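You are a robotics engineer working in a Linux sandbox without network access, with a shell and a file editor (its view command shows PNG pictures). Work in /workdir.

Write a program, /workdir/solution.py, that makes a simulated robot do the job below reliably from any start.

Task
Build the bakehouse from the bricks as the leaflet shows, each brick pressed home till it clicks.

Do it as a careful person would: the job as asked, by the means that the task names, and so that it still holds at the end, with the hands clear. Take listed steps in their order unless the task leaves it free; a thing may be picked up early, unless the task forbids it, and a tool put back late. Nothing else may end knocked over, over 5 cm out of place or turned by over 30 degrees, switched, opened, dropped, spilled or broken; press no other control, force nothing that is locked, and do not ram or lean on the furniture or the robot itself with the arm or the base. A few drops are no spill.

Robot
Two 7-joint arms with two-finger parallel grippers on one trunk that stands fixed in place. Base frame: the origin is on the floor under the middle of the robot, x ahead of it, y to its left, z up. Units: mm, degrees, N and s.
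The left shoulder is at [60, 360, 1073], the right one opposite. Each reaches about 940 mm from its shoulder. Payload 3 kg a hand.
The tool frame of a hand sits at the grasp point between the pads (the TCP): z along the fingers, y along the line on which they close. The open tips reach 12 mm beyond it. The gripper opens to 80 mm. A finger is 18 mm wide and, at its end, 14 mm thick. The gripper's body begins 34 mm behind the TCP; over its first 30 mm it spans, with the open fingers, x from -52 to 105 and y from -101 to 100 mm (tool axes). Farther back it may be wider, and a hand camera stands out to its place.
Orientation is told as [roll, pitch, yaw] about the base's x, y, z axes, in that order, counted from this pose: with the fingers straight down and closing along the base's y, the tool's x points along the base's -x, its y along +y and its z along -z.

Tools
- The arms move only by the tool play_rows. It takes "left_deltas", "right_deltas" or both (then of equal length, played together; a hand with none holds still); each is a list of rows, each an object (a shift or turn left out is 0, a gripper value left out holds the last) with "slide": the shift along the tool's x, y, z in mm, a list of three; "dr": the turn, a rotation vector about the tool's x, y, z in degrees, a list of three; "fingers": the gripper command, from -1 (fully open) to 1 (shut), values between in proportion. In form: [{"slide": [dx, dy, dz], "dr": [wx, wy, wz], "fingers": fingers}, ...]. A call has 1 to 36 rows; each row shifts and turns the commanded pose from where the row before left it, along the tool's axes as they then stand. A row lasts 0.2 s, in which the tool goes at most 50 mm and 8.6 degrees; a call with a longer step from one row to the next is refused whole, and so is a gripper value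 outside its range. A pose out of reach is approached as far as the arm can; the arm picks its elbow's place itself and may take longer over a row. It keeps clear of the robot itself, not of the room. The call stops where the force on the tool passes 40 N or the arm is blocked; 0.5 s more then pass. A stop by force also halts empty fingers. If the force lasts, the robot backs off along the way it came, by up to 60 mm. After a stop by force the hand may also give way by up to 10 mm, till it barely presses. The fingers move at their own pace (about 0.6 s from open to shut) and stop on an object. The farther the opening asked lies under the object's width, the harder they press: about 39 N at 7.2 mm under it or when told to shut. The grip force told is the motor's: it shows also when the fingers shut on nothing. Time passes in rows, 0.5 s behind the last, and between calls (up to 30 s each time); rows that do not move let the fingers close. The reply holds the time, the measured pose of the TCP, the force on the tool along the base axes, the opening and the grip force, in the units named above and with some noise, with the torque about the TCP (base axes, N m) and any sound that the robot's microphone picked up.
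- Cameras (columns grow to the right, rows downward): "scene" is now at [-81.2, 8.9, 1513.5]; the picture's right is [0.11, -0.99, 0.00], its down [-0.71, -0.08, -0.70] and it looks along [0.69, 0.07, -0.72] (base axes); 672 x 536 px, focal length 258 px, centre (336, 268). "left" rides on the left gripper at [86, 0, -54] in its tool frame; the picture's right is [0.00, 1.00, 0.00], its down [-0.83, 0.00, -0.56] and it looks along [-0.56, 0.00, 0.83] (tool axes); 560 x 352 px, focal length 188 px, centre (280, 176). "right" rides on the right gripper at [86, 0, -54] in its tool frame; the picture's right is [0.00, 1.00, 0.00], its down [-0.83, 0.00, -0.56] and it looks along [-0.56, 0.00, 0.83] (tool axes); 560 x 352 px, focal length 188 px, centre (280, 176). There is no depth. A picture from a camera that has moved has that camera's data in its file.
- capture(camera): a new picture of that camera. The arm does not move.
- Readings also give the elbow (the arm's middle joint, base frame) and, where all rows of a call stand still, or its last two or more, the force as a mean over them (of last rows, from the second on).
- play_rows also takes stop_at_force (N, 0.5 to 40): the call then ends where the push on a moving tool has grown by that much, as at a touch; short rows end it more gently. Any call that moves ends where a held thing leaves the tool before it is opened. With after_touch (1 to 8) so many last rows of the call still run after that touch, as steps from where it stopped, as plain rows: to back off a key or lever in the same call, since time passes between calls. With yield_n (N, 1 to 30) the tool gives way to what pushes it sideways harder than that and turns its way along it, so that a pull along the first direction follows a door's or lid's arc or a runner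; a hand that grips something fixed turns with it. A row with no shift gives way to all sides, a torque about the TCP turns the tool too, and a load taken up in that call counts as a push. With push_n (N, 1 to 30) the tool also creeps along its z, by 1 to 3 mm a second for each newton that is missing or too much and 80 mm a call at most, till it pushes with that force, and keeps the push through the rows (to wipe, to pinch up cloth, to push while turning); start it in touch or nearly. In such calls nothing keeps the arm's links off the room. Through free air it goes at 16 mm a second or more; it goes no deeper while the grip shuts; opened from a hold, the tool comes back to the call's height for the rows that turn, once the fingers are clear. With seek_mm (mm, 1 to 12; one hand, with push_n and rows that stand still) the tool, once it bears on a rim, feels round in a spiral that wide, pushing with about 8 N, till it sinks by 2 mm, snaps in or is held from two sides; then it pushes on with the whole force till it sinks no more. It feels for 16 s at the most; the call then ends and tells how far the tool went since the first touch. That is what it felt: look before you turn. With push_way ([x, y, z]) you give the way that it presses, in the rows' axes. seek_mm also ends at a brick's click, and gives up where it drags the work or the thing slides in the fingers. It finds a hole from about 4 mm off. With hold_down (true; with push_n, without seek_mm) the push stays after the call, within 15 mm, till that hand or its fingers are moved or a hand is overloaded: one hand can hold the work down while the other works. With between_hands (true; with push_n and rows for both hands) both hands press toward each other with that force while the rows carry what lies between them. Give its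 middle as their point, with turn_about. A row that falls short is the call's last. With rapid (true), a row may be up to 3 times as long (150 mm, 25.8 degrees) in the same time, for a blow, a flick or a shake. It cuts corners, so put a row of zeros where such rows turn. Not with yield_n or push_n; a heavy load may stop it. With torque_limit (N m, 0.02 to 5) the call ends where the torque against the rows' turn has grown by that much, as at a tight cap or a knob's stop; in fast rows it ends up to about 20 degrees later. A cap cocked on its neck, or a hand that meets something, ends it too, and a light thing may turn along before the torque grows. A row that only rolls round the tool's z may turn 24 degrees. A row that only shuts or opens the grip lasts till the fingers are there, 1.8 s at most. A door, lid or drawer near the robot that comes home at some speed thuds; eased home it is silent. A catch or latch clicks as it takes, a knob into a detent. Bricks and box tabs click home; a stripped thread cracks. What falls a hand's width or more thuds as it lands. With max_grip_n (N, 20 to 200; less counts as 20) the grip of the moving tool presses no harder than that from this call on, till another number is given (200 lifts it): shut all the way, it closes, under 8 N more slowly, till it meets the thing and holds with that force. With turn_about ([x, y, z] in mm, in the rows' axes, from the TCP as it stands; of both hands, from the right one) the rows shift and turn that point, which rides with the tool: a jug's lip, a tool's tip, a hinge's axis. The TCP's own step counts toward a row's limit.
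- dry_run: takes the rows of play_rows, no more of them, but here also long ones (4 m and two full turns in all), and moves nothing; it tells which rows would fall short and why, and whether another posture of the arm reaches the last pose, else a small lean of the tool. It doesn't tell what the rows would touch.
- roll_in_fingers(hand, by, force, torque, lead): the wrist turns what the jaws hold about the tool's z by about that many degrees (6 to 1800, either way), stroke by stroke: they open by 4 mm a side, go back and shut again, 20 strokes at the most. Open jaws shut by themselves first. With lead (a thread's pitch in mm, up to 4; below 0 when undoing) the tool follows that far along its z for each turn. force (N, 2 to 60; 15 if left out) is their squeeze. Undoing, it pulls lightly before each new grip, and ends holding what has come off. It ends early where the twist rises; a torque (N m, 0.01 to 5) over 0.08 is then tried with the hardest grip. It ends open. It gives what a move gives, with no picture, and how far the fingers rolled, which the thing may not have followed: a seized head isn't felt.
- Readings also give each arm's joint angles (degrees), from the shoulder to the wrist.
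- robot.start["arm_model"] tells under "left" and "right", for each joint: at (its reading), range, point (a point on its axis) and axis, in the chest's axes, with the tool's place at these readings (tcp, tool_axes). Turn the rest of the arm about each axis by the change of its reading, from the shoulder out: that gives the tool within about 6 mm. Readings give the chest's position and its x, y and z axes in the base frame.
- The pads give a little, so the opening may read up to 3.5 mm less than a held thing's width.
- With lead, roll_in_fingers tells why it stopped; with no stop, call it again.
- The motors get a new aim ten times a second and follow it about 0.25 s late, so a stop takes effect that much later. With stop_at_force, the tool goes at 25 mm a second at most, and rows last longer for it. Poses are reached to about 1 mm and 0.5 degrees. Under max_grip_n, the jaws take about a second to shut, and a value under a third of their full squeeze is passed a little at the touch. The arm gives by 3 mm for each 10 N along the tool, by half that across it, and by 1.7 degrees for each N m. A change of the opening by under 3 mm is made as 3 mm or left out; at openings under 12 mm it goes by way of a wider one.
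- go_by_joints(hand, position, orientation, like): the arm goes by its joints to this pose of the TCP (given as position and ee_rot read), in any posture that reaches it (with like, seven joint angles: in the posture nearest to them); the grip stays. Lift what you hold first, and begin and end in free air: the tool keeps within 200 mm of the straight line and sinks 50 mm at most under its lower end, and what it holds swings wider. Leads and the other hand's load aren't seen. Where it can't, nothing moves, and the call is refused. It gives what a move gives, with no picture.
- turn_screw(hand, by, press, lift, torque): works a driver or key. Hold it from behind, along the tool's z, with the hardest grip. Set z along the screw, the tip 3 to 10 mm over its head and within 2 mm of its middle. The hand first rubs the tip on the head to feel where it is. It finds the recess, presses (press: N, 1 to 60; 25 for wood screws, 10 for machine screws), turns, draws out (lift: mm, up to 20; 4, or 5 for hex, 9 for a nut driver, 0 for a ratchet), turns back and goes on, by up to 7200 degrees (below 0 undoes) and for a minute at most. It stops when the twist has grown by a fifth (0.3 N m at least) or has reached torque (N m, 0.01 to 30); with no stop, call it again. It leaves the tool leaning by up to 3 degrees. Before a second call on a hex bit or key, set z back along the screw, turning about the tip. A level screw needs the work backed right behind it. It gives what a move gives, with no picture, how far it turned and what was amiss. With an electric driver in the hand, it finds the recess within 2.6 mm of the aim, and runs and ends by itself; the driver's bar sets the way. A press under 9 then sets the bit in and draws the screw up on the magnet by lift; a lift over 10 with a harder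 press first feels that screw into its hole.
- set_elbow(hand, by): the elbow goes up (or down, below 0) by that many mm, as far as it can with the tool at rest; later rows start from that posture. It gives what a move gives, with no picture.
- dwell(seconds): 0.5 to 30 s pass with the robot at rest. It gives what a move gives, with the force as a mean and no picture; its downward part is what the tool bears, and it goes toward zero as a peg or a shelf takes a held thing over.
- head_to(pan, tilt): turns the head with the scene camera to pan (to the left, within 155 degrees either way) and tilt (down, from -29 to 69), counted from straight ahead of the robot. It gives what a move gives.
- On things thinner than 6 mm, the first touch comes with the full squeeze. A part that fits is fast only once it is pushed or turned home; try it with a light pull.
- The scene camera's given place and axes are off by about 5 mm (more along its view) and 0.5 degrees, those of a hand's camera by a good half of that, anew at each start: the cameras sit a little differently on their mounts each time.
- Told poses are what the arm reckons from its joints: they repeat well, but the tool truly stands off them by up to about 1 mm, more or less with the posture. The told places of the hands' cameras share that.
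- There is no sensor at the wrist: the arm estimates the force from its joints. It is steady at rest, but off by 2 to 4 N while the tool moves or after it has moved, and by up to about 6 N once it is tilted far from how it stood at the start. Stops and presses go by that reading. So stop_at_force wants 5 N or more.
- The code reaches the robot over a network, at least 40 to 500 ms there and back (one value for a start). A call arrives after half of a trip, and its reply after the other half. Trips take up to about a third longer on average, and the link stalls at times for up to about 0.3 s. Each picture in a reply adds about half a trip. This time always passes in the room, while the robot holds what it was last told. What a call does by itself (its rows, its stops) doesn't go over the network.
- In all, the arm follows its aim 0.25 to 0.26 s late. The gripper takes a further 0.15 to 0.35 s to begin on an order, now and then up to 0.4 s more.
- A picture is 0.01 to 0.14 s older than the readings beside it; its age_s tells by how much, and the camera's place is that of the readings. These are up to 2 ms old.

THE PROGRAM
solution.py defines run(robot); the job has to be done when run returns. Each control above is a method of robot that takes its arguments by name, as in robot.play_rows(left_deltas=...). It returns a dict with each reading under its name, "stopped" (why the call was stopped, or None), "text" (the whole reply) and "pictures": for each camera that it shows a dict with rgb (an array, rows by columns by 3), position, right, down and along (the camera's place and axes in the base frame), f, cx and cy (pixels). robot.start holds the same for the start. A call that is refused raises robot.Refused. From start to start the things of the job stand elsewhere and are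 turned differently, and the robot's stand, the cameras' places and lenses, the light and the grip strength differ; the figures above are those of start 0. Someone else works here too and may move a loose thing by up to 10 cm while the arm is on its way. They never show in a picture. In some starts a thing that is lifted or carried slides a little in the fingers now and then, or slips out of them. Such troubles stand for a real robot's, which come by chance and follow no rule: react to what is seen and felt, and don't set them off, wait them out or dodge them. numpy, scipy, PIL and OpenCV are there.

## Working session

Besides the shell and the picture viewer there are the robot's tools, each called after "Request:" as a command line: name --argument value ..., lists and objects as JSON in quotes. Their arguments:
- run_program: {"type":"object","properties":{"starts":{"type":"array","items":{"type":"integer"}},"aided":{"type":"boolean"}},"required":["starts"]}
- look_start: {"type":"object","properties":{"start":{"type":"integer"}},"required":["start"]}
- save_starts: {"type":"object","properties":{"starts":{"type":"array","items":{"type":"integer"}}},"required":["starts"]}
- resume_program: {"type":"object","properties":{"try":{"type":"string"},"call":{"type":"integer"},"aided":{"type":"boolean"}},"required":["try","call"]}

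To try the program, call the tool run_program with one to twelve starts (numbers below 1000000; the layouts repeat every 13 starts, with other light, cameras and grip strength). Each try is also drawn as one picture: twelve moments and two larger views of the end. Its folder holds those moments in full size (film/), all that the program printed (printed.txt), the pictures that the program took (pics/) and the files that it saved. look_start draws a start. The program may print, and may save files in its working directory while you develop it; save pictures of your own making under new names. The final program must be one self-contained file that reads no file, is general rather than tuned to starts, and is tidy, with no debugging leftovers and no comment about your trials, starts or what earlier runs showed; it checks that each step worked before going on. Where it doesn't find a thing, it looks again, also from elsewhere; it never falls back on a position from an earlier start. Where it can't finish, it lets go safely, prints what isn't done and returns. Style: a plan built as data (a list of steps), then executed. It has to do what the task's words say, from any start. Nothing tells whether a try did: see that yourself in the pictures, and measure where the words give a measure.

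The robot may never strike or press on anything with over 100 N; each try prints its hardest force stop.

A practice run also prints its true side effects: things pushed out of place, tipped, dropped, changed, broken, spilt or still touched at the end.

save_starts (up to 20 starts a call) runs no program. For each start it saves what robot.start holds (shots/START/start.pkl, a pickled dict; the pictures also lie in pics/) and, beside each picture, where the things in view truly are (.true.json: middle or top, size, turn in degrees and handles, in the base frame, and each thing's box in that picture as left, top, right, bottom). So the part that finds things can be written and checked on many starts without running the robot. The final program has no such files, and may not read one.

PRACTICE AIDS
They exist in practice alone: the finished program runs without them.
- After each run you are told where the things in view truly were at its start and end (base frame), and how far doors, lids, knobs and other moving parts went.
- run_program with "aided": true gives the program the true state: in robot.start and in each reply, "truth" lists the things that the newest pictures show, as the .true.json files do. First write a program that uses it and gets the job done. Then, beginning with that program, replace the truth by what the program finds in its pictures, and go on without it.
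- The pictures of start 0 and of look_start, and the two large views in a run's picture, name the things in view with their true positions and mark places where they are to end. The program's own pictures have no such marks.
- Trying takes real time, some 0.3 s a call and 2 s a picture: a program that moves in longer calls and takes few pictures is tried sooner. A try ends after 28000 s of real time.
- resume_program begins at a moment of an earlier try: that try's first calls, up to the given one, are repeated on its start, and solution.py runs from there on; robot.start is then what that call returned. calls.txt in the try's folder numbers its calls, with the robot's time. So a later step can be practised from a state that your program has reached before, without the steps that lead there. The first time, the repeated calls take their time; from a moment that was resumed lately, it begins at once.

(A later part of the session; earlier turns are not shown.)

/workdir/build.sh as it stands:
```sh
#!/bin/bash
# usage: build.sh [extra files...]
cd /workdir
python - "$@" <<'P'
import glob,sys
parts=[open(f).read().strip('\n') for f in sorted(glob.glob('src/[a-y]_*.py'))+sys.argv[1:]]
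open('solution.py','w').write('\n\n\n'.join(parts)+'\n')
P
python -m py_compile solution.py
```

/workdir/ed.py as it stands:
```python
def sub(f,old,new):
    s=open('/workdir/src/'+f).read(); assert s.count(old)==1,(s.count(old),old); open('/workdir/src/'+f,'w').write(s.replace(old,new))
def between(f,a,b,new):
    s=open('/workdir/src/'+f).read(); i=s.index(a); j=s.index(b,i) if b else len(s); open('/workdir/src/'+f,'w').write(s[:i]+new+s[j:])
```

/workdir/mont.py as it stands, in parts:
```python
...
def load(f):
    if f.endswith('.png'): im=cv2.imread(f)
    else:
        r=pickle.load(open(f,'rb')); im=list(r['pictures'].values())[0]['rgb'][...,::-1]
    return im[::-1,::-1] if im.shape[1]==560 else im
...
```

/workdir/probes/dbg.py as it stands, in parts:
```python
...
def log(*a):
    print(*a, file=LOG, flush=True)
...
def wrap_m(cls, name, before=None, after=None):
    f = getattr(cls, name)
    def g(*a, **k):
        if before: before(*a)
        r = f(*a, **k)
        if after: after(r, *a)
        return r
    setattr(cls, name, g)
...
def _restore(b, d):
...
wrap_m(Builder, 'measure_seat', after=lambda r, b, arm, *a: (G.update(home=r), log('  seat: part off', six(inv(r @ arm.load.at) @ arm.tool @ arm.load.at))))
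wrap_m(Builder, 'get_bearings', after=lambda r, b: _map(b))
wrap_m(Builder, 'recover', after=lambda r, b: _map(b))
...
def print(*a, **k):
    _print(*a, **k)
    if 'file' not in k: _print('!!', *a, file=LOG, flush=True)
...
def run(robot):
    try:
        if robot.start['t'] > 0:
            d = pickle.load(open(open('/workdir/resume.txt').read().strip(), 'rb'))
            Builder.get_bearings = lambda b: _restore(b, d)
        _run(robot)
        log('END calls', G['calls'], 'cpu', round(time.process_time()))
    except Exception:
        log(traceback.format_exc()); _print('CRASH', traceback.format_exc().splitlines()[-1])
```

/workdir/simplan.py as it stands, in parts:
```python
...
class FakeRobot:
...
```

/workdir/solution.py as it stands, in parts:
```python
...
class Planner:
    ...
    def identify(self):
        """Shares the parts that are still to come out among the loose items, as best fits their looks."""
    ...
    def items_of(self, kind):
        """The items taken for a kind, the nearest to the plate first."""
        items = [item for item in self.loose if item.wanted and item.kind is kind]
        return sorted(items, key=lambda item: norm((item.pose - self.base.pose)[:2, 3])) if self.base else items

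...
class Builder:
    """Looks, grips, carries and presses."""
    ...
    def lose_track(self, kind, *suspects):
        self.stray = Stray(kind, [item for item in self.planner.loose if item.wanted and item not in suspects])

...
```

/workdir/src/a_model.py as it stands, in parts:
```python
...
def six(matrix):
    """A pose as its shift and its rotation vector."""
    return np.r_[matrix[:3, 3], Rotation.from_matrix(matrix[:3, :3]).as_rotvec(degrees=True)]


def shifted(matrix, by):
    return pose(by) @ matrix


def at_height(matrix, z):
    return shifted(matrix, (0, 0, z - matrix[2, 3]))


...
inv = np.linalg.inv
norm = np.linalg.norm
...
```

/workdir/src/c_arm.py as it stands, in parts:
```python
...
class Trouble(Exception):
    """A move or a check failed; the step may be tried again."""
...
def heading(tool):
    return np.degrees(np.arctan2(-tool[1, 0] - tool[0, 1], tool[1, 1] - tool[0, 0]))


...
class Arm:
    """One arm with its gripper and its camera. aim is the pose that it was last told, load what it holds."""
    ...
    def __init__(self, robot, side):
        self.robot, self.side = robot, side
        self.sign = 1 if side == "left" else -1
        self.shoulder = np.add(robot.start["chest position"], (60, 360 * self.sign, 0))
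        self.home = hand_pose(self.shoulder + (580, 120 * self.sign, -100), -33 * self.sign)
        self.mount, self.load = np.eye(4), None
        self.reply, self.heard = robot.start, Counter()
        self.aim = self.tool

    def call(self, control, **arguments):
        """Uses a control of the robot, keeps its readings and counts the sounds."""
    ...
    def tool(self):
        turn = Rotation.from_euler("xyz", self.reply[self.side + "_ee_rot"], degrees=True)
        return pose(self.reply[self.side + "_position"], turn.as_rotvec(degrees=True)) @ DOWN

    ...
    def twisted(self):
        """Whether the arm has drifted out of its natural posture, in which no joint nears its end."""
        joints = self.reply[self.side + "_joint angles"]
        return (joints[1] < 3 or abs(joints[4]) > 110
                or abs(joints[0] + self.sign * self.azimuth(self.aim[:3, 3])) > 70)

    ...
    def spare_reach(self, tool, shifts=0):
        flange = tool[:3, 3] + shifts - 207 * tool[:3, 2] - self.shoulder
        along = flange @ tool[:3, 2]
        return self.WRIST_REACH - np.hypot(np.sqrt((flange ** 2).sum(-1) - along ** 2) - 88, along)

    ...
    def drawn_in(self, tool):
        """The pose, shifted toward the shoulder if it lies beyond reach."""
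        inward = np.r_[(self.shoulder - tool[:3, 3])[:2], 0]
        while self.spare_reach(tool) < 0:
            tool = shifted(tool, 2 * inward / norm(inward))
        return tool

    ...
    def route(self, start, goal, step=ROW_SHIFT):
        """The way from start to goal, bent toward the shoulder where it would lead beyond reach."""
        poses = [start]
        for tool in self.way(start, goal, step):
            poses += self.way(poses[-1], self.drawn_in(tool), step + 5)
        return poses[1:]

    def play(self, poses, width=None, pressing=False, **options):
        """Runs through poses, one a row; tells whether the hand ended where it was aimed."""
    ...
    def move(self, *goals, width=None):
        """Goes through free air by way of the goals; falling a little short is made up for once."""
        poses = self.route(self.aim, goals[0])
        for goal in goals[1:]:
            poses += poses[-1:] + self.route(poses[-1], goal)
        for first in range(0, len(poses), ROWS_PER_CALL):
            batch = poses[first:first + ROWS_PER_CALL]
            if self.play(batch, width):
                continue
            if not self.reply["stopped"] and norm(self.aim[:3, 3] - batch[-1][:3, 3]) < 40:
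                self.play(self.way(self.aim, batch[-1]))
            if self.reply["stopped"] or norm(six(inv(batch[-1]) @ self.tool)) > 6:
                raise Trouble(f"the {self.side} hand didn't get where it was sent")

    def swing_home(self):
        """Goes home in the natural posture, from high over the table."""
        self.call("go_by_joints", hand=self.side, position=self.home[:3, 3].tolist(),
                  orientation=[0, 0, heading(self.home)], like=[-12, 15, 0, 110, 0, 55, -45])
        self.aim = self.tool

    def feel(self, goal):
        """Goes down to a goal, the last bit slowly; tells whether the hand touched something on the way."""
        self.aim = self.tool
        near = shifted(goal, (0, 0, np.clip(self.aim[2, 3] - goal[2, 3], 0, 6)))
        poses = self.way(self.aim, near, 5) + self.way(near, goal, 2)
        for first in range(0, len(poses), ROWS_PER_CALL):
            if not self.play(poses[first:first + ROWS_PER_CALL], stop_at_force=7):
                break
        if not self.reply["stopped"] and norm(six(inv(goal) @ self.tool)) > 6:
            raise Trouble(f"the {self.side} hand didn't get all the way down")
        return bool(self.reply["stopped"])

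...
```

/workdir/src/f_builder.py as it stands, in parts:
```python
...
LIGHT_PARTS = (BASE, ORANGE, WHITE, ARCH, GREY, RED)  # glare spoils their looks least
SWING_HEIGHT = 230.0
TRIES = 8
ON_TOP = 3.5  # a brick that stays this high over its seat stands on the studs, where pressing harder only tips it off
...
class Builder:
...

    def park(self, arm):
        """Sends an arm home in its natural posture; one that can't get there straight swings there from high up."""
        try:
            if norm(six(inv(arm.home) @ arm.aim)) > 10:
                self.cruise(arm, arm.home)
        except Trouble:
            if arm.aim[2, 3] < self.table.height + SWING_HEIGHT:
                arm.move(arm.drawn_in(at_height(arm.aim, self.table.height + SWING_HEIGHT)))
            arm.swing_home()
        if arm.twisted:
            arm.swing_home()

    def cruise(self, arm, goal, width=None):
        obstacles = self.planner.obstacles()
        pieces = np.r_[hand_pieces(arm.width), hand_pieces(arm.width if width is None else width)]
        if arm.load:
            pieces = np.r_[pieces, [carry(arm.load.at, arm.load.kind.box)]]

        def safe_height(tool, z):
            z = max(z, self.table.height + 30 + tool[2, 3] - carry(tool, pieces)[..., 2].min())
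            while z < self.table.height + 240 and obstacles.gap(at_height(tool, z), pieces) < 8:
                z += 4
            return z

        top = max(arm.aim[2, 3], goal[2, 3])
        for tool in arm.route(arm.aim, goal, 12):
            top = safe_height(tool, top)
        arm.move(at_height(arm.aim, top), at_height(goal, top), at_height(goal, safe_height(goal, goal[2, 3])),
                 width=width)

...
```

```bash
cd /workdir; sed -n 408,452p runs/034_start200/log.txt | cut -c1-250
```

```text
  look v134 c513 left at [735.  370.4 820.9] -90 t 1200.8 cpu 154 J [-30, 48, 34, 95, -34, 48, -71]
  look v135 c515 left at [762.9 332.  919.4] -45 t 1204.8 cpu 154 J [-2, 60, 20, 48, -33, 100, -31]
  look v136 c517 left at [725.9 360.3 821.7] 0 t 1208.8 cpu 154 J [-19, 42, 21, 99, -20, 43, 12]
  look v137 c519 left at [736.4 350.5 820.8] 95 t 1213.4 cpu 154 J [-2, 41, 3, 96, -3, 43, 97]
!! Standing the fallen orange plate up.
   play c521 l 11 {'stop_at_force': 7} at [722.7 352.  755.9] off [ 0.28 -0.56  0.84 -0.28  0.3  -0.31] F [-1.7, -0.2, 0.1] w 40.7  
   play c522 l 1 {'max_grip_n': 200} at [722.7 352.1 756. ] off [ 0.29 -0.49  0.72 -0.28  0.3  -0.31] F [-1.7, -0.2, 0.1] w 31.0  
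  look v138 c525 left at [720.1 384.4 789.1] 92 t 1236.0 cpu 160 J [-39, 57, 32, 90, 26, 55, 57]
   play c526 l 10 {'stop_at_force': 7} at [719.7 386.  760.1] off [ 1.18  0.55 -2.28 -0.06  0.   -0.28] F [-5.4, -0.3, 4.9] w 31.0  
   play c527 l 1 {'max_grip_n': 20} at [719.7 386.  760.1] off [-0.  0.  0. -0.  0. -0.] F [-5.2, -0.4, 4.6] w 31.0  
   play c528 l 1 {'max_grip_n': 20} at [719.5 386.  760.1] off [-0.    0.2  -0.    0.12 -0.    0.06] F [-4.1, -1.6, -0.2] w 41.0  
   play c530 l 36  at [684.3 373.8 928.6] off [-1.93  1.12  1.56 -0.07  0.34  0.47] F [-1.2, -1.7, 1.7] w 0.0  
  look v139 c533 left at [681.  374.  842.7] -178 t 1255.0 cpu 161 J [-46, 39, 38, 118, -93, 14, -109]
  look v140 c535 left at [729.8 374.  820.2] 176 t 1257.9 cpu 161 J [-42, 55, 50, 95, -50, 54, -157]
  look v141 c537 left at [693.7 347.6 843.3] -133 t 1261.6 cpu 161 J [-27, 35, 32, 114, -78, 38, -70]
  look v142 c539 left at [719.3 385.4 820.9] -88 t 1265.2 cpu 162 J [-36, 47, 39, 99, -38, 48, -68]
  look v143 c541 left at [748.3 348.9 890.6] -43 t 1268.9 cpu 162 J [-7, 57, 24, 59, -35, 95, -27]
  look v144 c543 left at [710.  375.5 820.2] 2 t 1272.6 cpu 162 J [-25, 41, 26, 103, -25, 42, 16]
  look v145 c545 left at [721.3 365.7 820.9] 97 t 1277.2 cpu 162 J [-8, 39, 8, 101, -7, 40, 101]
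!! Standing the fallen orange plate up.
   play c547 l 11 {'stop_at_force': 7} at [719.6 366.2 756. ] off [ 0.26  0.4   0.41  0.23  0.1  -0.2 ] F [-3.0, -2.3, 0.2] w 40.0  
   play c548 l 1 {'max_grip_n': 200} at [719.6 366.2 756.2] off [ 0.42  0.4   0.28 -0.11 -0.4  -0.59] F [-2.5, -3.0, -1.5] w 31.3  
  look v146 c551 left at [727.1 366.4 788.7] -133 t 1298.4 cpu 167 J [-39, 76, 57, 66, -32, 84, -124]
   play c552 l 9 {'stop_at_force': 7} at [726.8 367.8 760. ] off [-1.04 -0.86 -1.89 -0.06 -0.   -0.1 ] F [-1.6, -1.9, 3.2] w 31.3  
   play c553 l 1 {'max_grip_n': 20} at [726.8 367.8 760. ] off [-1.04 -0.86 -1.89 -0.06 -0.   -0.1 ] F [-1.6, -1.9, 3.1] w 31.3  
   play c554 l 1 {'max_grip_n': 20} at [726.6 367.8 757.8] off [ 0.04 -1.01  0.03 -0.06 -0.   -0.1 ] F [-2.7, -2.0, 0.2] w 41.4  
STATE c555 built 0 next orange plate
  look v147 c558 left at [653.9 342.7 879.6] 98 t 1316.0 cpu 169 J [-67, 66, 59, 139, 164, 84, -144]
   play c559 l 36  at [659.4 347.3 931.4] off [-21.05  -2.84 -12.23 -38.75 107.94 115.37] F [-4.4, -2.6, 0.3] w 0.0  ['left hand out of reach, approached as far as the arm can: row 12 (row 12: joint 5, 6 at its end (1 is at the shoulder); short by 1.
   play c560 RAISED at [659.4 347.3 931.4] None
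!! Trying again, since the left arm refused a move (row 13 steps farther than a row can; nothing moved).
MAP 739.85 [('red brick', [825.0, -116.0], 0.91, 1), ('white brick', [768.0, 497.0], 0.88, 1), ('grey brick', [759.0, -72.0], 0.89, 1), ('grey brick', [758.0, -248.0], 0.9, 1), ('long brown plate', [751.0, 284.0], 0.92, 1), ('brown brick', [707.0, 20
STATE c560 built 0 next orange plate
   play c561 l 18  at [657.9 347.  973.8] off [ -87.48 -101.66   -0.8    65.36  -41.43  -59.72] F [-2.6, -1.1, -0.2] w 0.0  ['left hand out of reach, approached as far as the arm can: row 4 (row 4: joint 5, 6 at its end (1 is at the shoulder); short 
!! Trying again, since the left hand didn't get where it was sent.
MAP 739.85 [('red brick', [825.0, -116.0], 0.91, 1), ('white brick', [768.0, 497.0], 0.88, 1), ('grey brick', [759.0, -72.0], 0.89, 1), ('grey brick', [758.0, -248.0], 0.9, 1), ('long brown plate', [751.0, 284.0], 0.92, 1), ('brown brick', [707.0, 20
STATE c561 built 0 next orange plate
   play c562 l 17  at [656.8 348.2 973.6] off [ -85.9  -101.25   -0.6    64.9   -41.33  -59.69] F [-3.5, -2.2, -0.3] w 0.0  ['left hand out of reach, approached as far as the arm can: row 3 (row 3: joint 5, 6 at its end (1 is at the shoulder); short 
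!! Trying again, since the left hand didn't get where it was sent.
MAP 739.85 [('red brick', [825.0, -116.0], 0.91, 1), ('white brick', [768.0, 497.0], 0.88, 1), ('grey brick', [759.0, -72.0], 0.89, 1), ('grey brick', [758.0, -248.0], 0.9, 1), ('long brown plate', [751.0, 284.0], 0.92, 1), ('brown brick', [707.0, 20
STATE c562 built 0 next orange plate
   play c563 l 17  at [655.7 348.9 974.6] off [ -84.6  -101.26   -1.6    64.3   -41.25  -59.64] F [-3.3, -0.8, -0.5] w 0.0  ['left hand out of reach, approached as far as the arm can: row 3 (row 3: joint 5, 6 at its end (1 is at the shoulder); short 
!! Trying again, since the left hand didn't get where it was sent.
MAP 739.85 [('red brick', [825.0, -116.0], 0.91, 1), ('white brick', [768.0, 497.0], 0.88, 1), ('grey brick', [759.0, -72.0], 0.89, 1), ('grey brick', [758.0, -248.0], 0.9, 1), ('long brown plate', [751.0, 284.0], 0.92, 1), ('brown brick', [707.0, 20
STATE c563 built 0 next orange plate
```

```bash
cd /workdir; export OMP_NUM_THREADS=1 OPENBLAS_NUM_THREADS=1; cat > /tmp/e4.py <<'EOF'
import sys; sys.path.insert(0,'/workdir')
from ed import *
between('f_builder.py','    def park(','    def cruise','''    def park(self, arm):
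        if not arm.twisted and norm(six(inv(arm.home) @ arm.aim)) > 10:
            self.cruise(arm, arm.home)
        if arm.twisted:
            arm.swing_home()

''')
sub('f_builder.py','''SWING_HEIGHT = 230.0
''','')
sub('c_arm.py','''        self.mount, self.load = np.eye(4), None
''','''        self.mount, self.load, self.balked = np.eye(4), None, False
''')
sub('c_arm.py','''        return (joints[1] < 3 or abs(joints[4]) > 110
''','''        return (self.balked or joints[1] < 3 or abs(joints[4]) > 110
''')
sub('c_arm.py','''            if self.reply["stopped"] or norm(six(inv(batch[-1]) @ self.tool)) > 6:
                raise''','''            if self.reply["stopped"] or norm(six(inv(batch[-1]) @ self.tool)) > 6:
                self.balked = not self.reply["stopped"]
                raise''')
sub('c_arm.py','''            if not self.reply["stopped"] and norm(self.aim[:3, 3] - batch[-1][:3, 3]) < 40:
''','''            if not self.reply["stopped"] and norm(six(inv(batch[-1]) @ self.aim)) < 40:
''')
between('c_arm.py','    def swing_home','    def feel','''    def swing_home(self):
        """Goes straight up and in, high over the table, and from there home by its joints into the natural posture."""
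        high = shifted(self.home, (0, 0, 60))
        up = at_height(self.aim, max(self.aim[2, 3], high[2, 3]))
        inward = shifted(up, (min(0, high[0, 3] + 80 - up[0, 3]), 0, 0))
        self.play(self.route(self.aim, up) + self.route(self.drawn_in(up), inward))
        if self.tool[2, 3] < self.home[2, 3]:
            raise Trouble(f"the {self.side} hand didn't get clear of the table")
        self.call("go_by_joints", hand=self.side, position=high[:3, 3].tolist(),
                  orientation=[0, 0, heading(high)], like=[-12, 15, 0, 110, 0, 55, -45])
        self.aim, self.balked = self.tool, False
        self.move(self.home)

''')
EOF
python /tmp/e4.py; python - <<'EOF'
import sys; sys.path.insert(0,'/workdir')
from simplan import *
for s in range(13):
    st=pickle.load(open(f'/workdir/shots/{s}/start.pkl','rb')); a=Arm(FakeRobot(st),'left'); b=Arm(FakeRobot(st),'right')
    print(s,a.home[:3,3],a.tool[:3,3],b.tool[:3,3],a.spare_reach(shifted(a.home,(0,0,60))).round(),a.spare_reach(shifted(a.home,(80,0,60))).round())
EOF
head -3 runs/034_start201/log.txt; sed -n 3,5p runs/034_start201/log.txt
```

```text
0 [640.  479.8 973.1] [ 520.8  209.9 1033.9] [ 478.9 -221.6 1070.7] 183.0 108.0
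1 [639.9 480.1 972.8] [530.7 162.1 986.2] [ 585.6 -314.3 1031.5] 183.0 108.0
2 [639.9 480.  973. ] [480.   71.2 987. ] [ 609.  -311.  1060.2] 183.0 108.0
3 [640.1 479.8 973. ] [ 597.2  208.9 1050. ] [ 593.8 -206.5 1028.3] 183.0 108.0
4 [640.1 479.8 972.9] [ 486.6  183.1 1006. ] [ 513.  -253.8 1070. ] 183.0 108.0
5 [640.2 480.  973. ] [571.9 275.4 991.5] [ 557.4 -140.9 1002.9] 183.0 108.0
6 [640.  480.1 973. ] [ 533.7  342.4 1025.6] [ 533.7 -116.8 1039.1] 183.0 108.0
7 [640.1 479.8 973. ] [ 538.5  264.8 1040.8] [ 499.5 -186.8 1063.9] 183.0 108.0
8 [640.  480.1 973.1] [573.2 266.4 984.8] [ 625.6 -207.1 1005.9] 183.0 108.0
9 [640.1 479.8 973. ] [ 511.9  153.9 1047.8] [ 437.4 -269.5 1051.3] 183.0 108.0
10 [639.9 479.9 973. ] [ 611.5  325.9 1008. ] [ 593.7 -193.8 1003.2] 183.0 108.0
11 [640.1 480.  973.1] [ 495.8  199.1 1071.6] [ 537.7 -236.5 1028.8] 183.0 108.0
12 [640.  480.1 973. ] [ 575.4  286.1 1065.4] [ 632.6 -264.6 1071.4] 183.0 108.0
   call go_by_joints left [640.3 480.3 973. ] None
   call go_by_joints right [ 640.2 -480.3  972.9] None
  measure green base plate None
  measure green base plate None
  look v000 c4 left at [660.2 171.8 972.5] 162 t 10.6 cpu 1 J [-11, 15, 24, 129, -42, 3, -147]
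  measure green base plate [844.82 -19.67 733.85   0.     0.   133.82] 0.37
```

```bash
cd /workdir; export OMP_NUM_THREADS=1 OPENBLAS_NUM_THREADS=1; python - <<'EOF'
s=open('probes/dbg.py').read()
s=s.replace("""            d = pickle.load(open(open('/workdir/resume.txt').read().strip(), 'rb'))
            Builder.get_bearings = lambda b: _restore(b, d)
""","""            words = open('/workdir/resume.txt').read().split()
            d = pickle.load(open(words[0], 'rb'))
            def _again(b):
                _restore(b, d)
                if words[1:]:
                    b.planner.identify()
                    b.lose_track(globals()[words[1]], *b.planner.items_of(globals()[words[1]]))
                    for a in b.arms: a.aim = a.tool
            Builder.get_bearings = _again
""")
s=s.replace("wrap_m(Builder, 'get_bearings'","wrap_m(Builder, 'is_on_studs', after=lambda r, *a: log('  on studs', r))\nwrap_m(Arm, 'swing_home', before=lambda arm: log('  SWING', arm.side, arm.balked, arm.reply[arm.side + '_joint angles']))\nwrap_m(Builder, 'get_bearings'")
open('probes/dbg.py','w').write(s)
EOF
sed -n 138,142p runs/034_start200/calls.txt | cut -c1-200; echo "/workdir/runs/034_start200/s0102.pkl ORANGE" > resume.txt; ./build.sh probes/dbg.py; python -c "import ast;ast.parse(open('solution.py').read())"; (python simplan.py 0 7 > /tmp/a.txt & python simplan.py 7 13 > /tmp/b.txt; wait; cat /tmp/a.txt /tmp/b.txt)
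```

```text
138 340.8 s capture
139 342.3 s play_rows
140 346.6 s play_rows
141 349.0 s play_rows
142 349.2 s capture
0 19 6s r:yellow sl/0/143 r:grey bric/0/126 rDRAG:green bas/0>646,-146 rDRAG:red slope/45>845,-138 L R R R R L L R R r:red slope/15/77 R R L/15 L R/15
1 18 10s r:red brick/0/115 rDRAG:green bas/0>742,-67 l:white bri/25/490 R R R/15 L/15 R R r:long brow/25/346 R R R R R L/15 R L/15
2 17 3s rDRAG:green bas/0>689,-98 rDRAG:white arc/35>782,-105 L R R/15 R R R l:long brow/15/174 L R R R R L/15 L R/15
3 20 8s r:grey bric/0/115 rDRAG:green bas/0>675,-94 rDRAG:red slope/35>830,-340 rDRAG:yellow sl/45>894,-492 r:yellow sl/25/100 L R R L R L L R/15 r:red slope/15/60 R R R R/15 R R/15
4 17 6s r:white bri/0/149 lDRAG:green bas/25>669,42 L R R L L R l:long brow/15/88 L R R R R R/15 R R/15
5 17 4s l:red slope/0/68 lDRAG:green bas/0>720,56 rDRAG:red brick/35>825,-116 L R R L R L L R/15 L R R L/15 R L/15
6 17 4s r:grey bric/0/162 rDRAG:green bas/35>722,0 R L R L L R L R R L R l:brown bri/0/256 R/15 L R/15
7 18 5s r:red slope/0/172 l:white arc/0/33 lDRAG:green bas/15>660,107 r:black bri/45/135 L R R L L R L R R R R L/15 L L/15
8 20 6s l:brown bri/0/96 lDRAG:green bas/0>660,130 r:grey bric/25/143 lDRAG:black bri/45>821,23 R R/15 R L L L L R L R l:black bri/25/101 R L/15 L/15 r:yellow sl/0/31 R/15
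9 18 5s r:red slope/0/151 rDRAG:green bas/0>669,-109 L R R r:white arc/15/146 L R L L R R R R L/15 R r:yellow sl/15/66 R/15
10 20 7s r:white bri/0/81 l:brown bri/0/152 l:red slope/0/155 lDRAG:green bas/0>677,21 rDRAG:black bri/45>829,-101 L R/15 R/15 R R L L R L R R/15 L/15 R r:yellow sl/15/57 R/15
11 17 5s r:grey bric/0/68 l:white bri/0/94 rDRAG:green bas/0>720,-12 L R L L L/15 R L R R R R L/15 L R/15
12 20 4s l:red slope/0/158 l:black bri/0/94 lDRAG:green bas/25>691,-2 L L R r:white arc/15/253 R R L r:red brick/0/25 r:long brow/0/23 L R R R L L/15 L R/15
```

Request:
resume_program --try "034_start200" --call 140 --aided false

```text
start 200: the program ran to its end; ended at 1244 s after 414 calls; force stops 1, the hardest at 40 N; side effects: none; picture: runs/035_start200/film.png
truly, at the start (base frame, mm): green base plate middle [780.0, 56.0, 745.0], turned 99.0 degrees; orange two-by-two building plate middle [632.0, 403.0, 745.0], turned -156.0 degrees; grey two-by-two brick middle [759.0, -250.0, 752.0], turned 58.0 degrees; grey two-by-two brick middle [759.0, -74.0, 752.0], turned 80.0 degrees; white two-by-six arch brick middle [614.0, 223.0, 752.0], turned 129.0 degrees; white two-by-two brick middle [690.0, -165.0, 752.0], turned 6.0 degrees; white two-by-two brick middle [768.0, 498.0, 752.0], turned 110.0 degrees; brown two-by-eight building plate middle [752.0, 285.0, 745.0], turned -165.0 degrees; red two-by-two brick middle [885.0, -116.0, 752.0], turned 146.0 degrees; red two-by-three sloped brick middle [628.0, -181.0, 752.0], turned -156.0 degrees; red two-by-three sloped brick middle [668.0, -4.0, 752.0], turned -42.0 degrees; black two-by-two brick middle [646.0, -292.0, 752.0], turned 172.0 degrees; brown two-by-two brick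 middle [706.0, 205.0, 752.0], turned -157.0 degrees; yellow two-by-two sloped brick middle [601.0, -99.0, 752.0], turned 65.0 degrees; white round brick middle [626.0, 82.0, 752.0], turned -172.0 degrees
truly, at the end (base frame, mm): green base plate middle [699.0, 36.0, 745.0], turned 104.0 degrees; orange two-by-two building plate middle [711.0, 56.0, 752.0], turned -166.0 degrees; grey two-by-two brick middle [719.0, 25.0, 758.0], turned 14.0 degrees; grey two-by-two brick middle [703.0, 87.0, 758.0], turned 104.0 degrees; white two-by-six arch brick middle [711.0, 56.0, 777.0], turned 104.0 degrees; white two-by-two brick middle [703.0, 87.0, 797.0], turned 104.0 degrees; white two-by-two brick middle [718.0, 25.0, 797.0], turned 104.0 degrees; brown two-by-eight building plate middle [711.0, 56.0, 809.0], turned 104.0 degrees; red two-by-two brick middle [711.0, 56.0, 822.0], turned 104.0 degrees; red two-by-three sloped brick middle [720.0, 17.0, 822.0], turned -76.0 degrees; red two-by-three sloped brick middle [701.0, 94.0, 822.0], turned 104.0 degrees; black two-by-two brick middle [711.0, 56.0, 841.0], turned -166.0 degrees; brown two-by-two brick middle [684.0, -34.0, 758.0], turned -166.0 degrees; yellow two-by-two sloped brick middle [684.0, -34.0, 777.0], turned -76.0 degrees; white round brick middle [721.0, 50.0, 861.0], turned 110.0 degrees
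Standing the fallen orange plate up.
Standing the fallen orange plate up.
```

```bash
cd /workdir; ls runs | tail -3; grep -n "!!\|PUSHED\|on studs\|SWING\|stopped" runs/035_start200/log.txt | cut -c1-220
```

```text
034_start210
034_start211
035_start200
16:!! Standing the fallen orange plate up.
20:   play c139 l 10 {'stop_at_force': 7} at [651.1 310.4 770.3] off [-1.49  0.14 -1.66 -0.09 -0.1   0.14] F [-2.0, -1.5, 0.3] w 31.0 stopped in row 10 (left hand): the force on the tool changed by as muc 
28:!! Standing the fallen orange plate up.
29:   play c154 l 11 {'stop_at_force': 7} at [644.5 298.8 774.4] off [10.38 -0.46 -7.84  0.22 -0.2   0.15] F [0.2, -0.5, 3.5] w 41.0 stopped in row 7 (left hand): the force on the tool changed by as much 
76:  PUSHED gap 2.3 clicked False orange plate tool off home [-0.3  -0.65 -2.3  -0.   -0.   -0.19]
80:  on studs True
82:   play c206 l 1 {'max_grip_n': 20} at [707.3  56.6 763.2] off [ 0.01 -0.58 -0.42 -0.    0.14 -0.01] F [-0.3, -1.4, 1.4] w 38.2 stopped in row 1 (left hand): the force on the tool passed its limit a 
90:  PUSHED gap 0.25 clicked True bare
113:  PUSHED gap 0.0 clicked True grey brick tool off home [ 0.   -0.06 -0.    0.1  -0.   -0.19]
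138:  PUSHED gap 0.2 clicked True grey brick tool off home [-0.07 -0.31 -0.2   0.2   0.1   0.07]
170:  PUSHED gap -0.0 clicked True white arch tool off home [-0.71  0.53  0.   -0.1  -0.3  -0.26]
195:  PUSHED gap -0.1 clicked True white brick tool off home [ 0.03 -0.24  0.1   0.1  -0.2   0.01]
221:  PUSHED gap -0.1 clicked True white brick tool off home [-0.4  -0.12  0.1   0.1  -0.2  -0.01]
248:  PUSHED gap 0.0 clicked True long brown plate tool off home [-1.34 -0.21 -0.    0.1  -0.2  -0.09]
273:  PUSHED gap -0.49 clicked True red brick tool off home [-0.34 -0.46  0.42  0.05 -0.38 -0.19]
305:  PUSHED gap 0.64 clicked True red slope tool off home [-0.52 -0.48 -0.59  0.   -0.42 -0.14]
331:  PUSHED gap 0.2 clicked True red slope tool off home [-0.39 -0.18 -0.2  -0.1   0.   -0.01]
357:  PUSHED gap -0.97 clicked True black brick tool off home [ 0.23  0.08  0.97 -0.24 -0.01  0.03]
382:  PUSHED gap -0.01 clicked True brown brick tool off home [ 0.23  0.34  0.07 -0.18 -0.1  -0.09]
407:  PUSHED gap -0.5 clicked True white round brick tool off home [ 0.04 -0.19  0.5   0.3  -0.2  -0.01]
432:  PUSHED gap 0.09 clicked True yellow slope tool off home [-0.42 -0.32 -0.21 -0.24  0.1   0.15]
```

View /workdir/runs/035_start200/film.png

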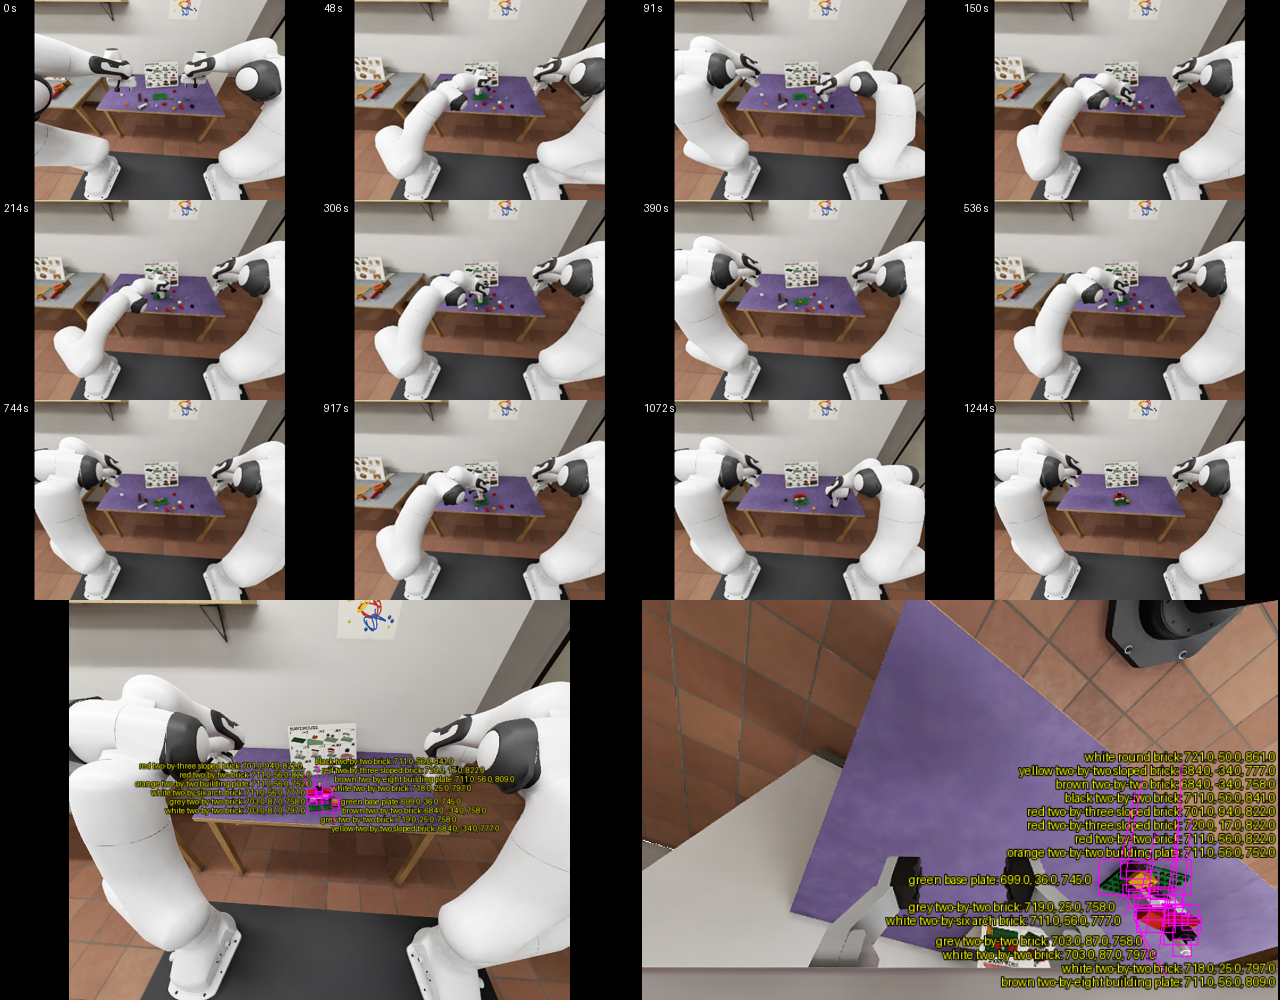

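```bash
cd /workdir; sed -n 14,92p runs/035_start200/log.txt | sed 's/ J \[.*\]//' | cut -c1-230; grep -n "passed its limit" runs/03[1-4]*/log.txt | cut -c1-260
```

```text
  look v041 c130 left at [670.7  49.8 821.8] -27 t 413.8 cpu 8
  look v042 c132 left at [676.1  36.  821.2] 68 t 418.4 cpu 8
!! Standing the fallen orange plate up.
   play c134 l 11 {'stop_at_force': 7} at [684.8  58.  768.8] off [ 0.31  0.71 -0.17 -0.19  0.   -0.26] F [-2.0, -2.6, -0.8] w 40.0  
   play c135 l 1 {'max_grip_n': 200} at [684.7  57.9 768.7] off [ 0.32  0.76 -0.   -0.19  0.   -0.26] F [-1.9, -2.0, -0.5] w 31.0  
  look v043 c138 left at [650.8 311.1 800.4] -116 t 440.4 cpu 14
   play c139 l 10 {'stop_at_force': 7} at [651.1 310.4 770.3] off [-1.49  0.14 -1.66 -0.09 -0.1   0.14] F [-2.0, -1.5, 0.3] w 31.0 stopped in row 10 (left hand): the force on the tool changed by as muc 
   play c140 l 1 {'max_grip_n': 20} at [651.1 310.5 770.3] off [ 0.07 -0.04 -0.06 -0.   -0.    0.  ] F [-1.9, -1.6, 0.4] w 31.0  
   play c141 l 1 {'max_grip_n': 20} at [651.1 310.4 770.4] off [-0.06  0.   -0.08  0.18  0.5  -0.16] F [-1.4, -1.7, -0.1] w 41.0  
  look v044 c144 left at [654.2 297.9 820.4] 169 t 451.2 cpu 14
  look v045 c146 left at [646.2 309.5 820.8] -96 t 455.7 cpu 14
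  look v046 c148 left at [669.8 269.7 843. ] -51 t 459.2 cpu 14
  look v047 c150 left at [634.7 300.8 821. ] -6 t 462.7 cpu 15
  look v048 c152 left at [644.2 289.8 820.6] 89 t 467.2 cpu 15
!! Standing the fallen orange plate up.
   play c154 l 11 {'stop_at_force': 7} at [644.5 298.8 774.4] off [10.38 -0.46 -7.84  0.22 -0.2   0.15] F [0.2, -0.5, 3.5] w 41.0 stopped in row 7 (left hand): the force on the tool changed by as much 
   play c155 l 1 {'max_grip_n': 200} at [644.6 298.4 774.8] off [ 0.1   0.27 -0.5  -0.22  0.3  -0.32] F [1.1, -0.4, 3.3] w 31.3  
  look v049 c158 left at [629.9 325.3 786.2] -36 t 486.3 cpu 17
   play c159 l 10 {'stop_at_force': 7} at [629.1 325.4 755.2] off [-0.39 -0.52 -1.33 -0.06 -0.4  -0.12] F [-0.5, -0.7, 4.6] w 31.3  
   play c160 l 1 {'max_grip_n': 20} at [629.1 325.4 755.2] off [-0.39 -0.52 -1.33 -0.06 -0.4  -0.12] F [-0.9, -0.7, 5.3] w 31.3  
   play c161 l 1 {'max_grip_n': 20} at [629.1 325.4 755.2] off [-0.39 -0.52 -1.33 -0.16 -0.3  -0.12] F [-1.4, -0.7, 0.7] w 41.0  
  look v050 c164 left at [654.3 313.3 813.4] 171 t 499.1 cpu 17
  look v051 c166 left at [645.5 324.7 813.3] -94 t 503.6 cpu 18
  look v052 c168 left at [669.7 285.3 835.2] -49 t 507.0 cpu 18
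  look v053 c170 left at [634.6 315.8 813.6] -4 t 510.5 cpu 18
  look v054 c172 left at [645.2 305.  813.3] 91 t 515.0 cpu 18
STATE c172 built 0 next orange plate
  look v055 c174 left at [643.5 314.6 809.7] 54 t 522.0 cpu 22
  examine x -> orange plate [643.67 314.54 740.37   0.     0.   -35.67] 0.28 
PERFORM Carry left orange plate [643.67 314.54 -35.67] tilt 0 step
   play c176 l 9 {'stop_at_force': 7} at [643.8 315.7 754.4] off [-1.02  0.57  0.65  0.1   0.2  -0.07] F [-0.5, -2.1, 0.4] w 40.0  
   play c177 l 1 {'max_grip_n': 200} at [643.7 315.4 754.4] off [-0.72  0.48  0.65 -0.2  -0.2  -0.07] F [-0.8, -1.4, 0.5] w 31.0  
  look v056 c179 left at [644.  315.2 789.3] 54 t 530.8 cpu 23
  load [ 2.    0.13 -0.    0.   -0.   -0.07] 0.5
  look v057 c181 left at [708.5  59.  792.1] -75 t 536.5 cpu 23
  measure green base plate [696.42  37.75 739.77   0.26   0.07 -75.01] 0.36
  measure green base plate [696.41  37.74 739.77   0.24   0.09 -75.02] 0.36
  load [ 0.62 -0.03 -0.    0.   -0.    0.05] 0.47
  seat: part off [-1.63  1.01 31.3   0.2  -0.2   0.37]
   play c183 l 8 {'stop_at_force': 7} at [708.2  57.7 768.5] off [ 0.5   0.33 -0.2  -0.3   0.3   0.13] F [-0.5, -0.9, 2.1] w 31.0  
  look v058 c184 left at [708.2  57.7 768.5] -75 t 542.3 cpu 26
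  measure green base plate [696.19  37.62 739.75   0.21   0.18 -75.12] 0.35
  measure green base plate [696.19  37.61 739.75   0.21   0.18 -75.12] 0.35
  load [ 0.49 -0.02 -0.    0.    0.   -0.13] 0.49
  seat: part off [-0.55  0.04  7.7   0.3   0.3  -0.21]
  settled [-0.05  0.77  0.5  -0.2   0.    0.19]
   bear c190 l 9  at [708.4  57.  763. ] off [ -1.52   2.58 -10.08  -0.    -0.06  -0.01] F [0.5, 0.1, 17.6] w 31.0  
   bear c191 l 5  at [708.4  57.  763. ] off [ -2.82   4.18 -15.81  -0.    -0.16  -0.01] F [-1.0, 0.4, 27.6] w 31.0  
   bear c192 l 3  at [708.4  57.  763. ] off [ -3.24   4.7  -18.11  -0.    -0.16  -0.01] F [0.4, 0.6, 30.3] w 31.0  
  RUB 0.7 2.2
   bear c193 l 9  at [708.5  56.9 763. ] off [-0.5   1.25 -2.82  0.1   0.04 -0.01] F [0.4, -0.2, 6.8] w 31.0  
   bear c194 l 35  at [708.3  55.9 763.2] off [-1.42  0.8  -3.01  0.1   0.14  0.09] F [1.1, -1.5, 5.9] w 31.0  
   bear c195 l 5  at [708.2  56.  763.2] off [-2.44  2.12 -8.88  0.1   0.04  0.09] F [-0.2, -1.5, 15.5] w 31.0  
   bear c196 l 5  at [708.2  56.  763.2] off [ -3.75   3.72 -15.81   0.    -0.16   0.09] F [0.4, -1.3, 26.3] w 31.0  
   bear c197 l 3  at [708.2  56.  763.2] off [ -4.17   4.24 -18.11   0.    -0.16   0.09] F [1.7, -1.0, 29.2] w 31.0  
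  RUB 2.0 3.8
   bear c198 l 9  at [708.1  56.1 763.2] off [-1.17  0.65 -2.81  0.1   0.04  0.09] F [0.8, -1.7, 5.9] w 31.0  
   bear c199 l 35  at [708.6  57.  763. ] off [-0.43  1.37 -2.62  0.1   0.04 -0.01] F [0.0, -0.3, 6.0] w 31.0  
   bear c200 l 5  at [708.6  57.  763. ] off [-1.57  2.78 -8.88 -0.    0.04 -0.01] F [1.1, -0.5, 15.0] w 31.0  
   bear c201 l 5  at [708.6  57.  763. ] off [ -2.87   4.37 -15.81  -0.    -0.06  -0.01] F [-1.6, 0.3, 26.7] w 31.0  
   bear c202 l 3  at [708.6  57.  763. ] off [ -3.3    4.91 -18.12  -0.    -0.16  -0.01] F [-0.3, 0.6, 29.5] w 31.0  
   bear c203 l 10  at [707.8  56.8 763.1] off [ 0.07 -0.05 -0.32  0.1   0.14 -0.01] F [0.5, -0.3, 3.3] w 31.0  
  PUSHED gap 2.3 clicked False orange plate tool off home [-0.3  -0.65 -2.3  -0.   -0.   -0.19]
  look v059 c204 left at [707.8  56.8 763.1] -75 t 591.3 cpu 28
  measure green base plate [695.83  37.66 739.97   0.26   0.11 -74.89] 0.38
  measure green base plate [695.83  37.65 739.97   0.25   0.11 -74.89] 0.38
  on studs True
   play c205 l 1 {'max_grip_n': 20} at [707.8  56.8 763.1] off [ 0.07 -0.05 -0.32  0.1   0.14 -0.01] F [0.6, -0.4, 3.4] w 31.0  
   play c206 l 1 {'max_grip_n': 20} at [707.3  56.6 763.2] off [ 0.01 -0.58 -0.42 -0.    0.14 -0.01] F [-0.3, -1.4, 1.4] w 38.2 stopped in row 1 (left hand): the force on the tool passed its limit a 
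 PRESS left [-16.   16.   29.5]
  look v060 c209 left at [707.7  57.1 824.3] -75 t 598.8 cpu 29
  measure green base plate [695.67  37.92 739.6    0.17   0.14 -74.83] 0.58
  measure green base plate [695.67  37.94 739.63   0.16   0.15 -74.82] 0.58
   play c211 l 6 {'stop_at_force': 7} at [706.2  58.3 774.9] off [ 0.89 -0.51 -0.05 -0.   -0.2  -0.02] F [-0.5, -1.2, 1.4] w 0.0  
   bear c212 l 8  at [706.7  57.8 769.5] off [-1.27  1.79 -7.86 -0.4  -0.4  -0.03] F [-1.3, 0.0, 12.6] w 0.0  ['heard: click']
   bear c213 l 6  at [706.6  57.8 769.6] off [ 0.3  -0.25 -0.15 -0.1  -0.2  -0.03] F [-0.6, 0.0, 0.8] w 0.0  
  PUSHED gap 0.25 clicked True bare
STATE c214 built 1 next grey brick
  look v061 c217 right at [757.9 -72.7 813.2] 79 t 620.6 cpu 32
runs/034_start203/log.txt:422:   bear c409 l 9  at [656.8 172.9 868.4] off [ 0.01 -0.75  2.64 -0.45 -0.64 -0.03] F [-0.7, 0.2, -1.2] w 14.8 stopped in row 1 (left hand): the force on the tool passed its limit a 
runs/034_start210/log.txt:171:   play c180 r 1 {'max_grip_n': 200} at [ 784.  -132.1  759. ] off [-0.27 -0.34 -0.45 -0.    0.3   0.1 ] F [-0.3, -2.2, 1.0] w 30.6 stopped in row 1 (right hand): the force on the tool passed its limit  
runs/034_start210/log.txt:189:   bear c193 r 9  at [682.5 -85.8 794.9] off [ -1.41  -3.24 -13.41  -0.1   -0.     0.  ] F [-0.7, -2.1, 3.9] w 30.4 stopped in row 3 (right hand): the force on the tool passed its limit  
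```

```bash
cd /workdir; rm -rf src_036; cp -r src src_036; ./build.sh probes/dbg.py
```

```text
(no output)
```

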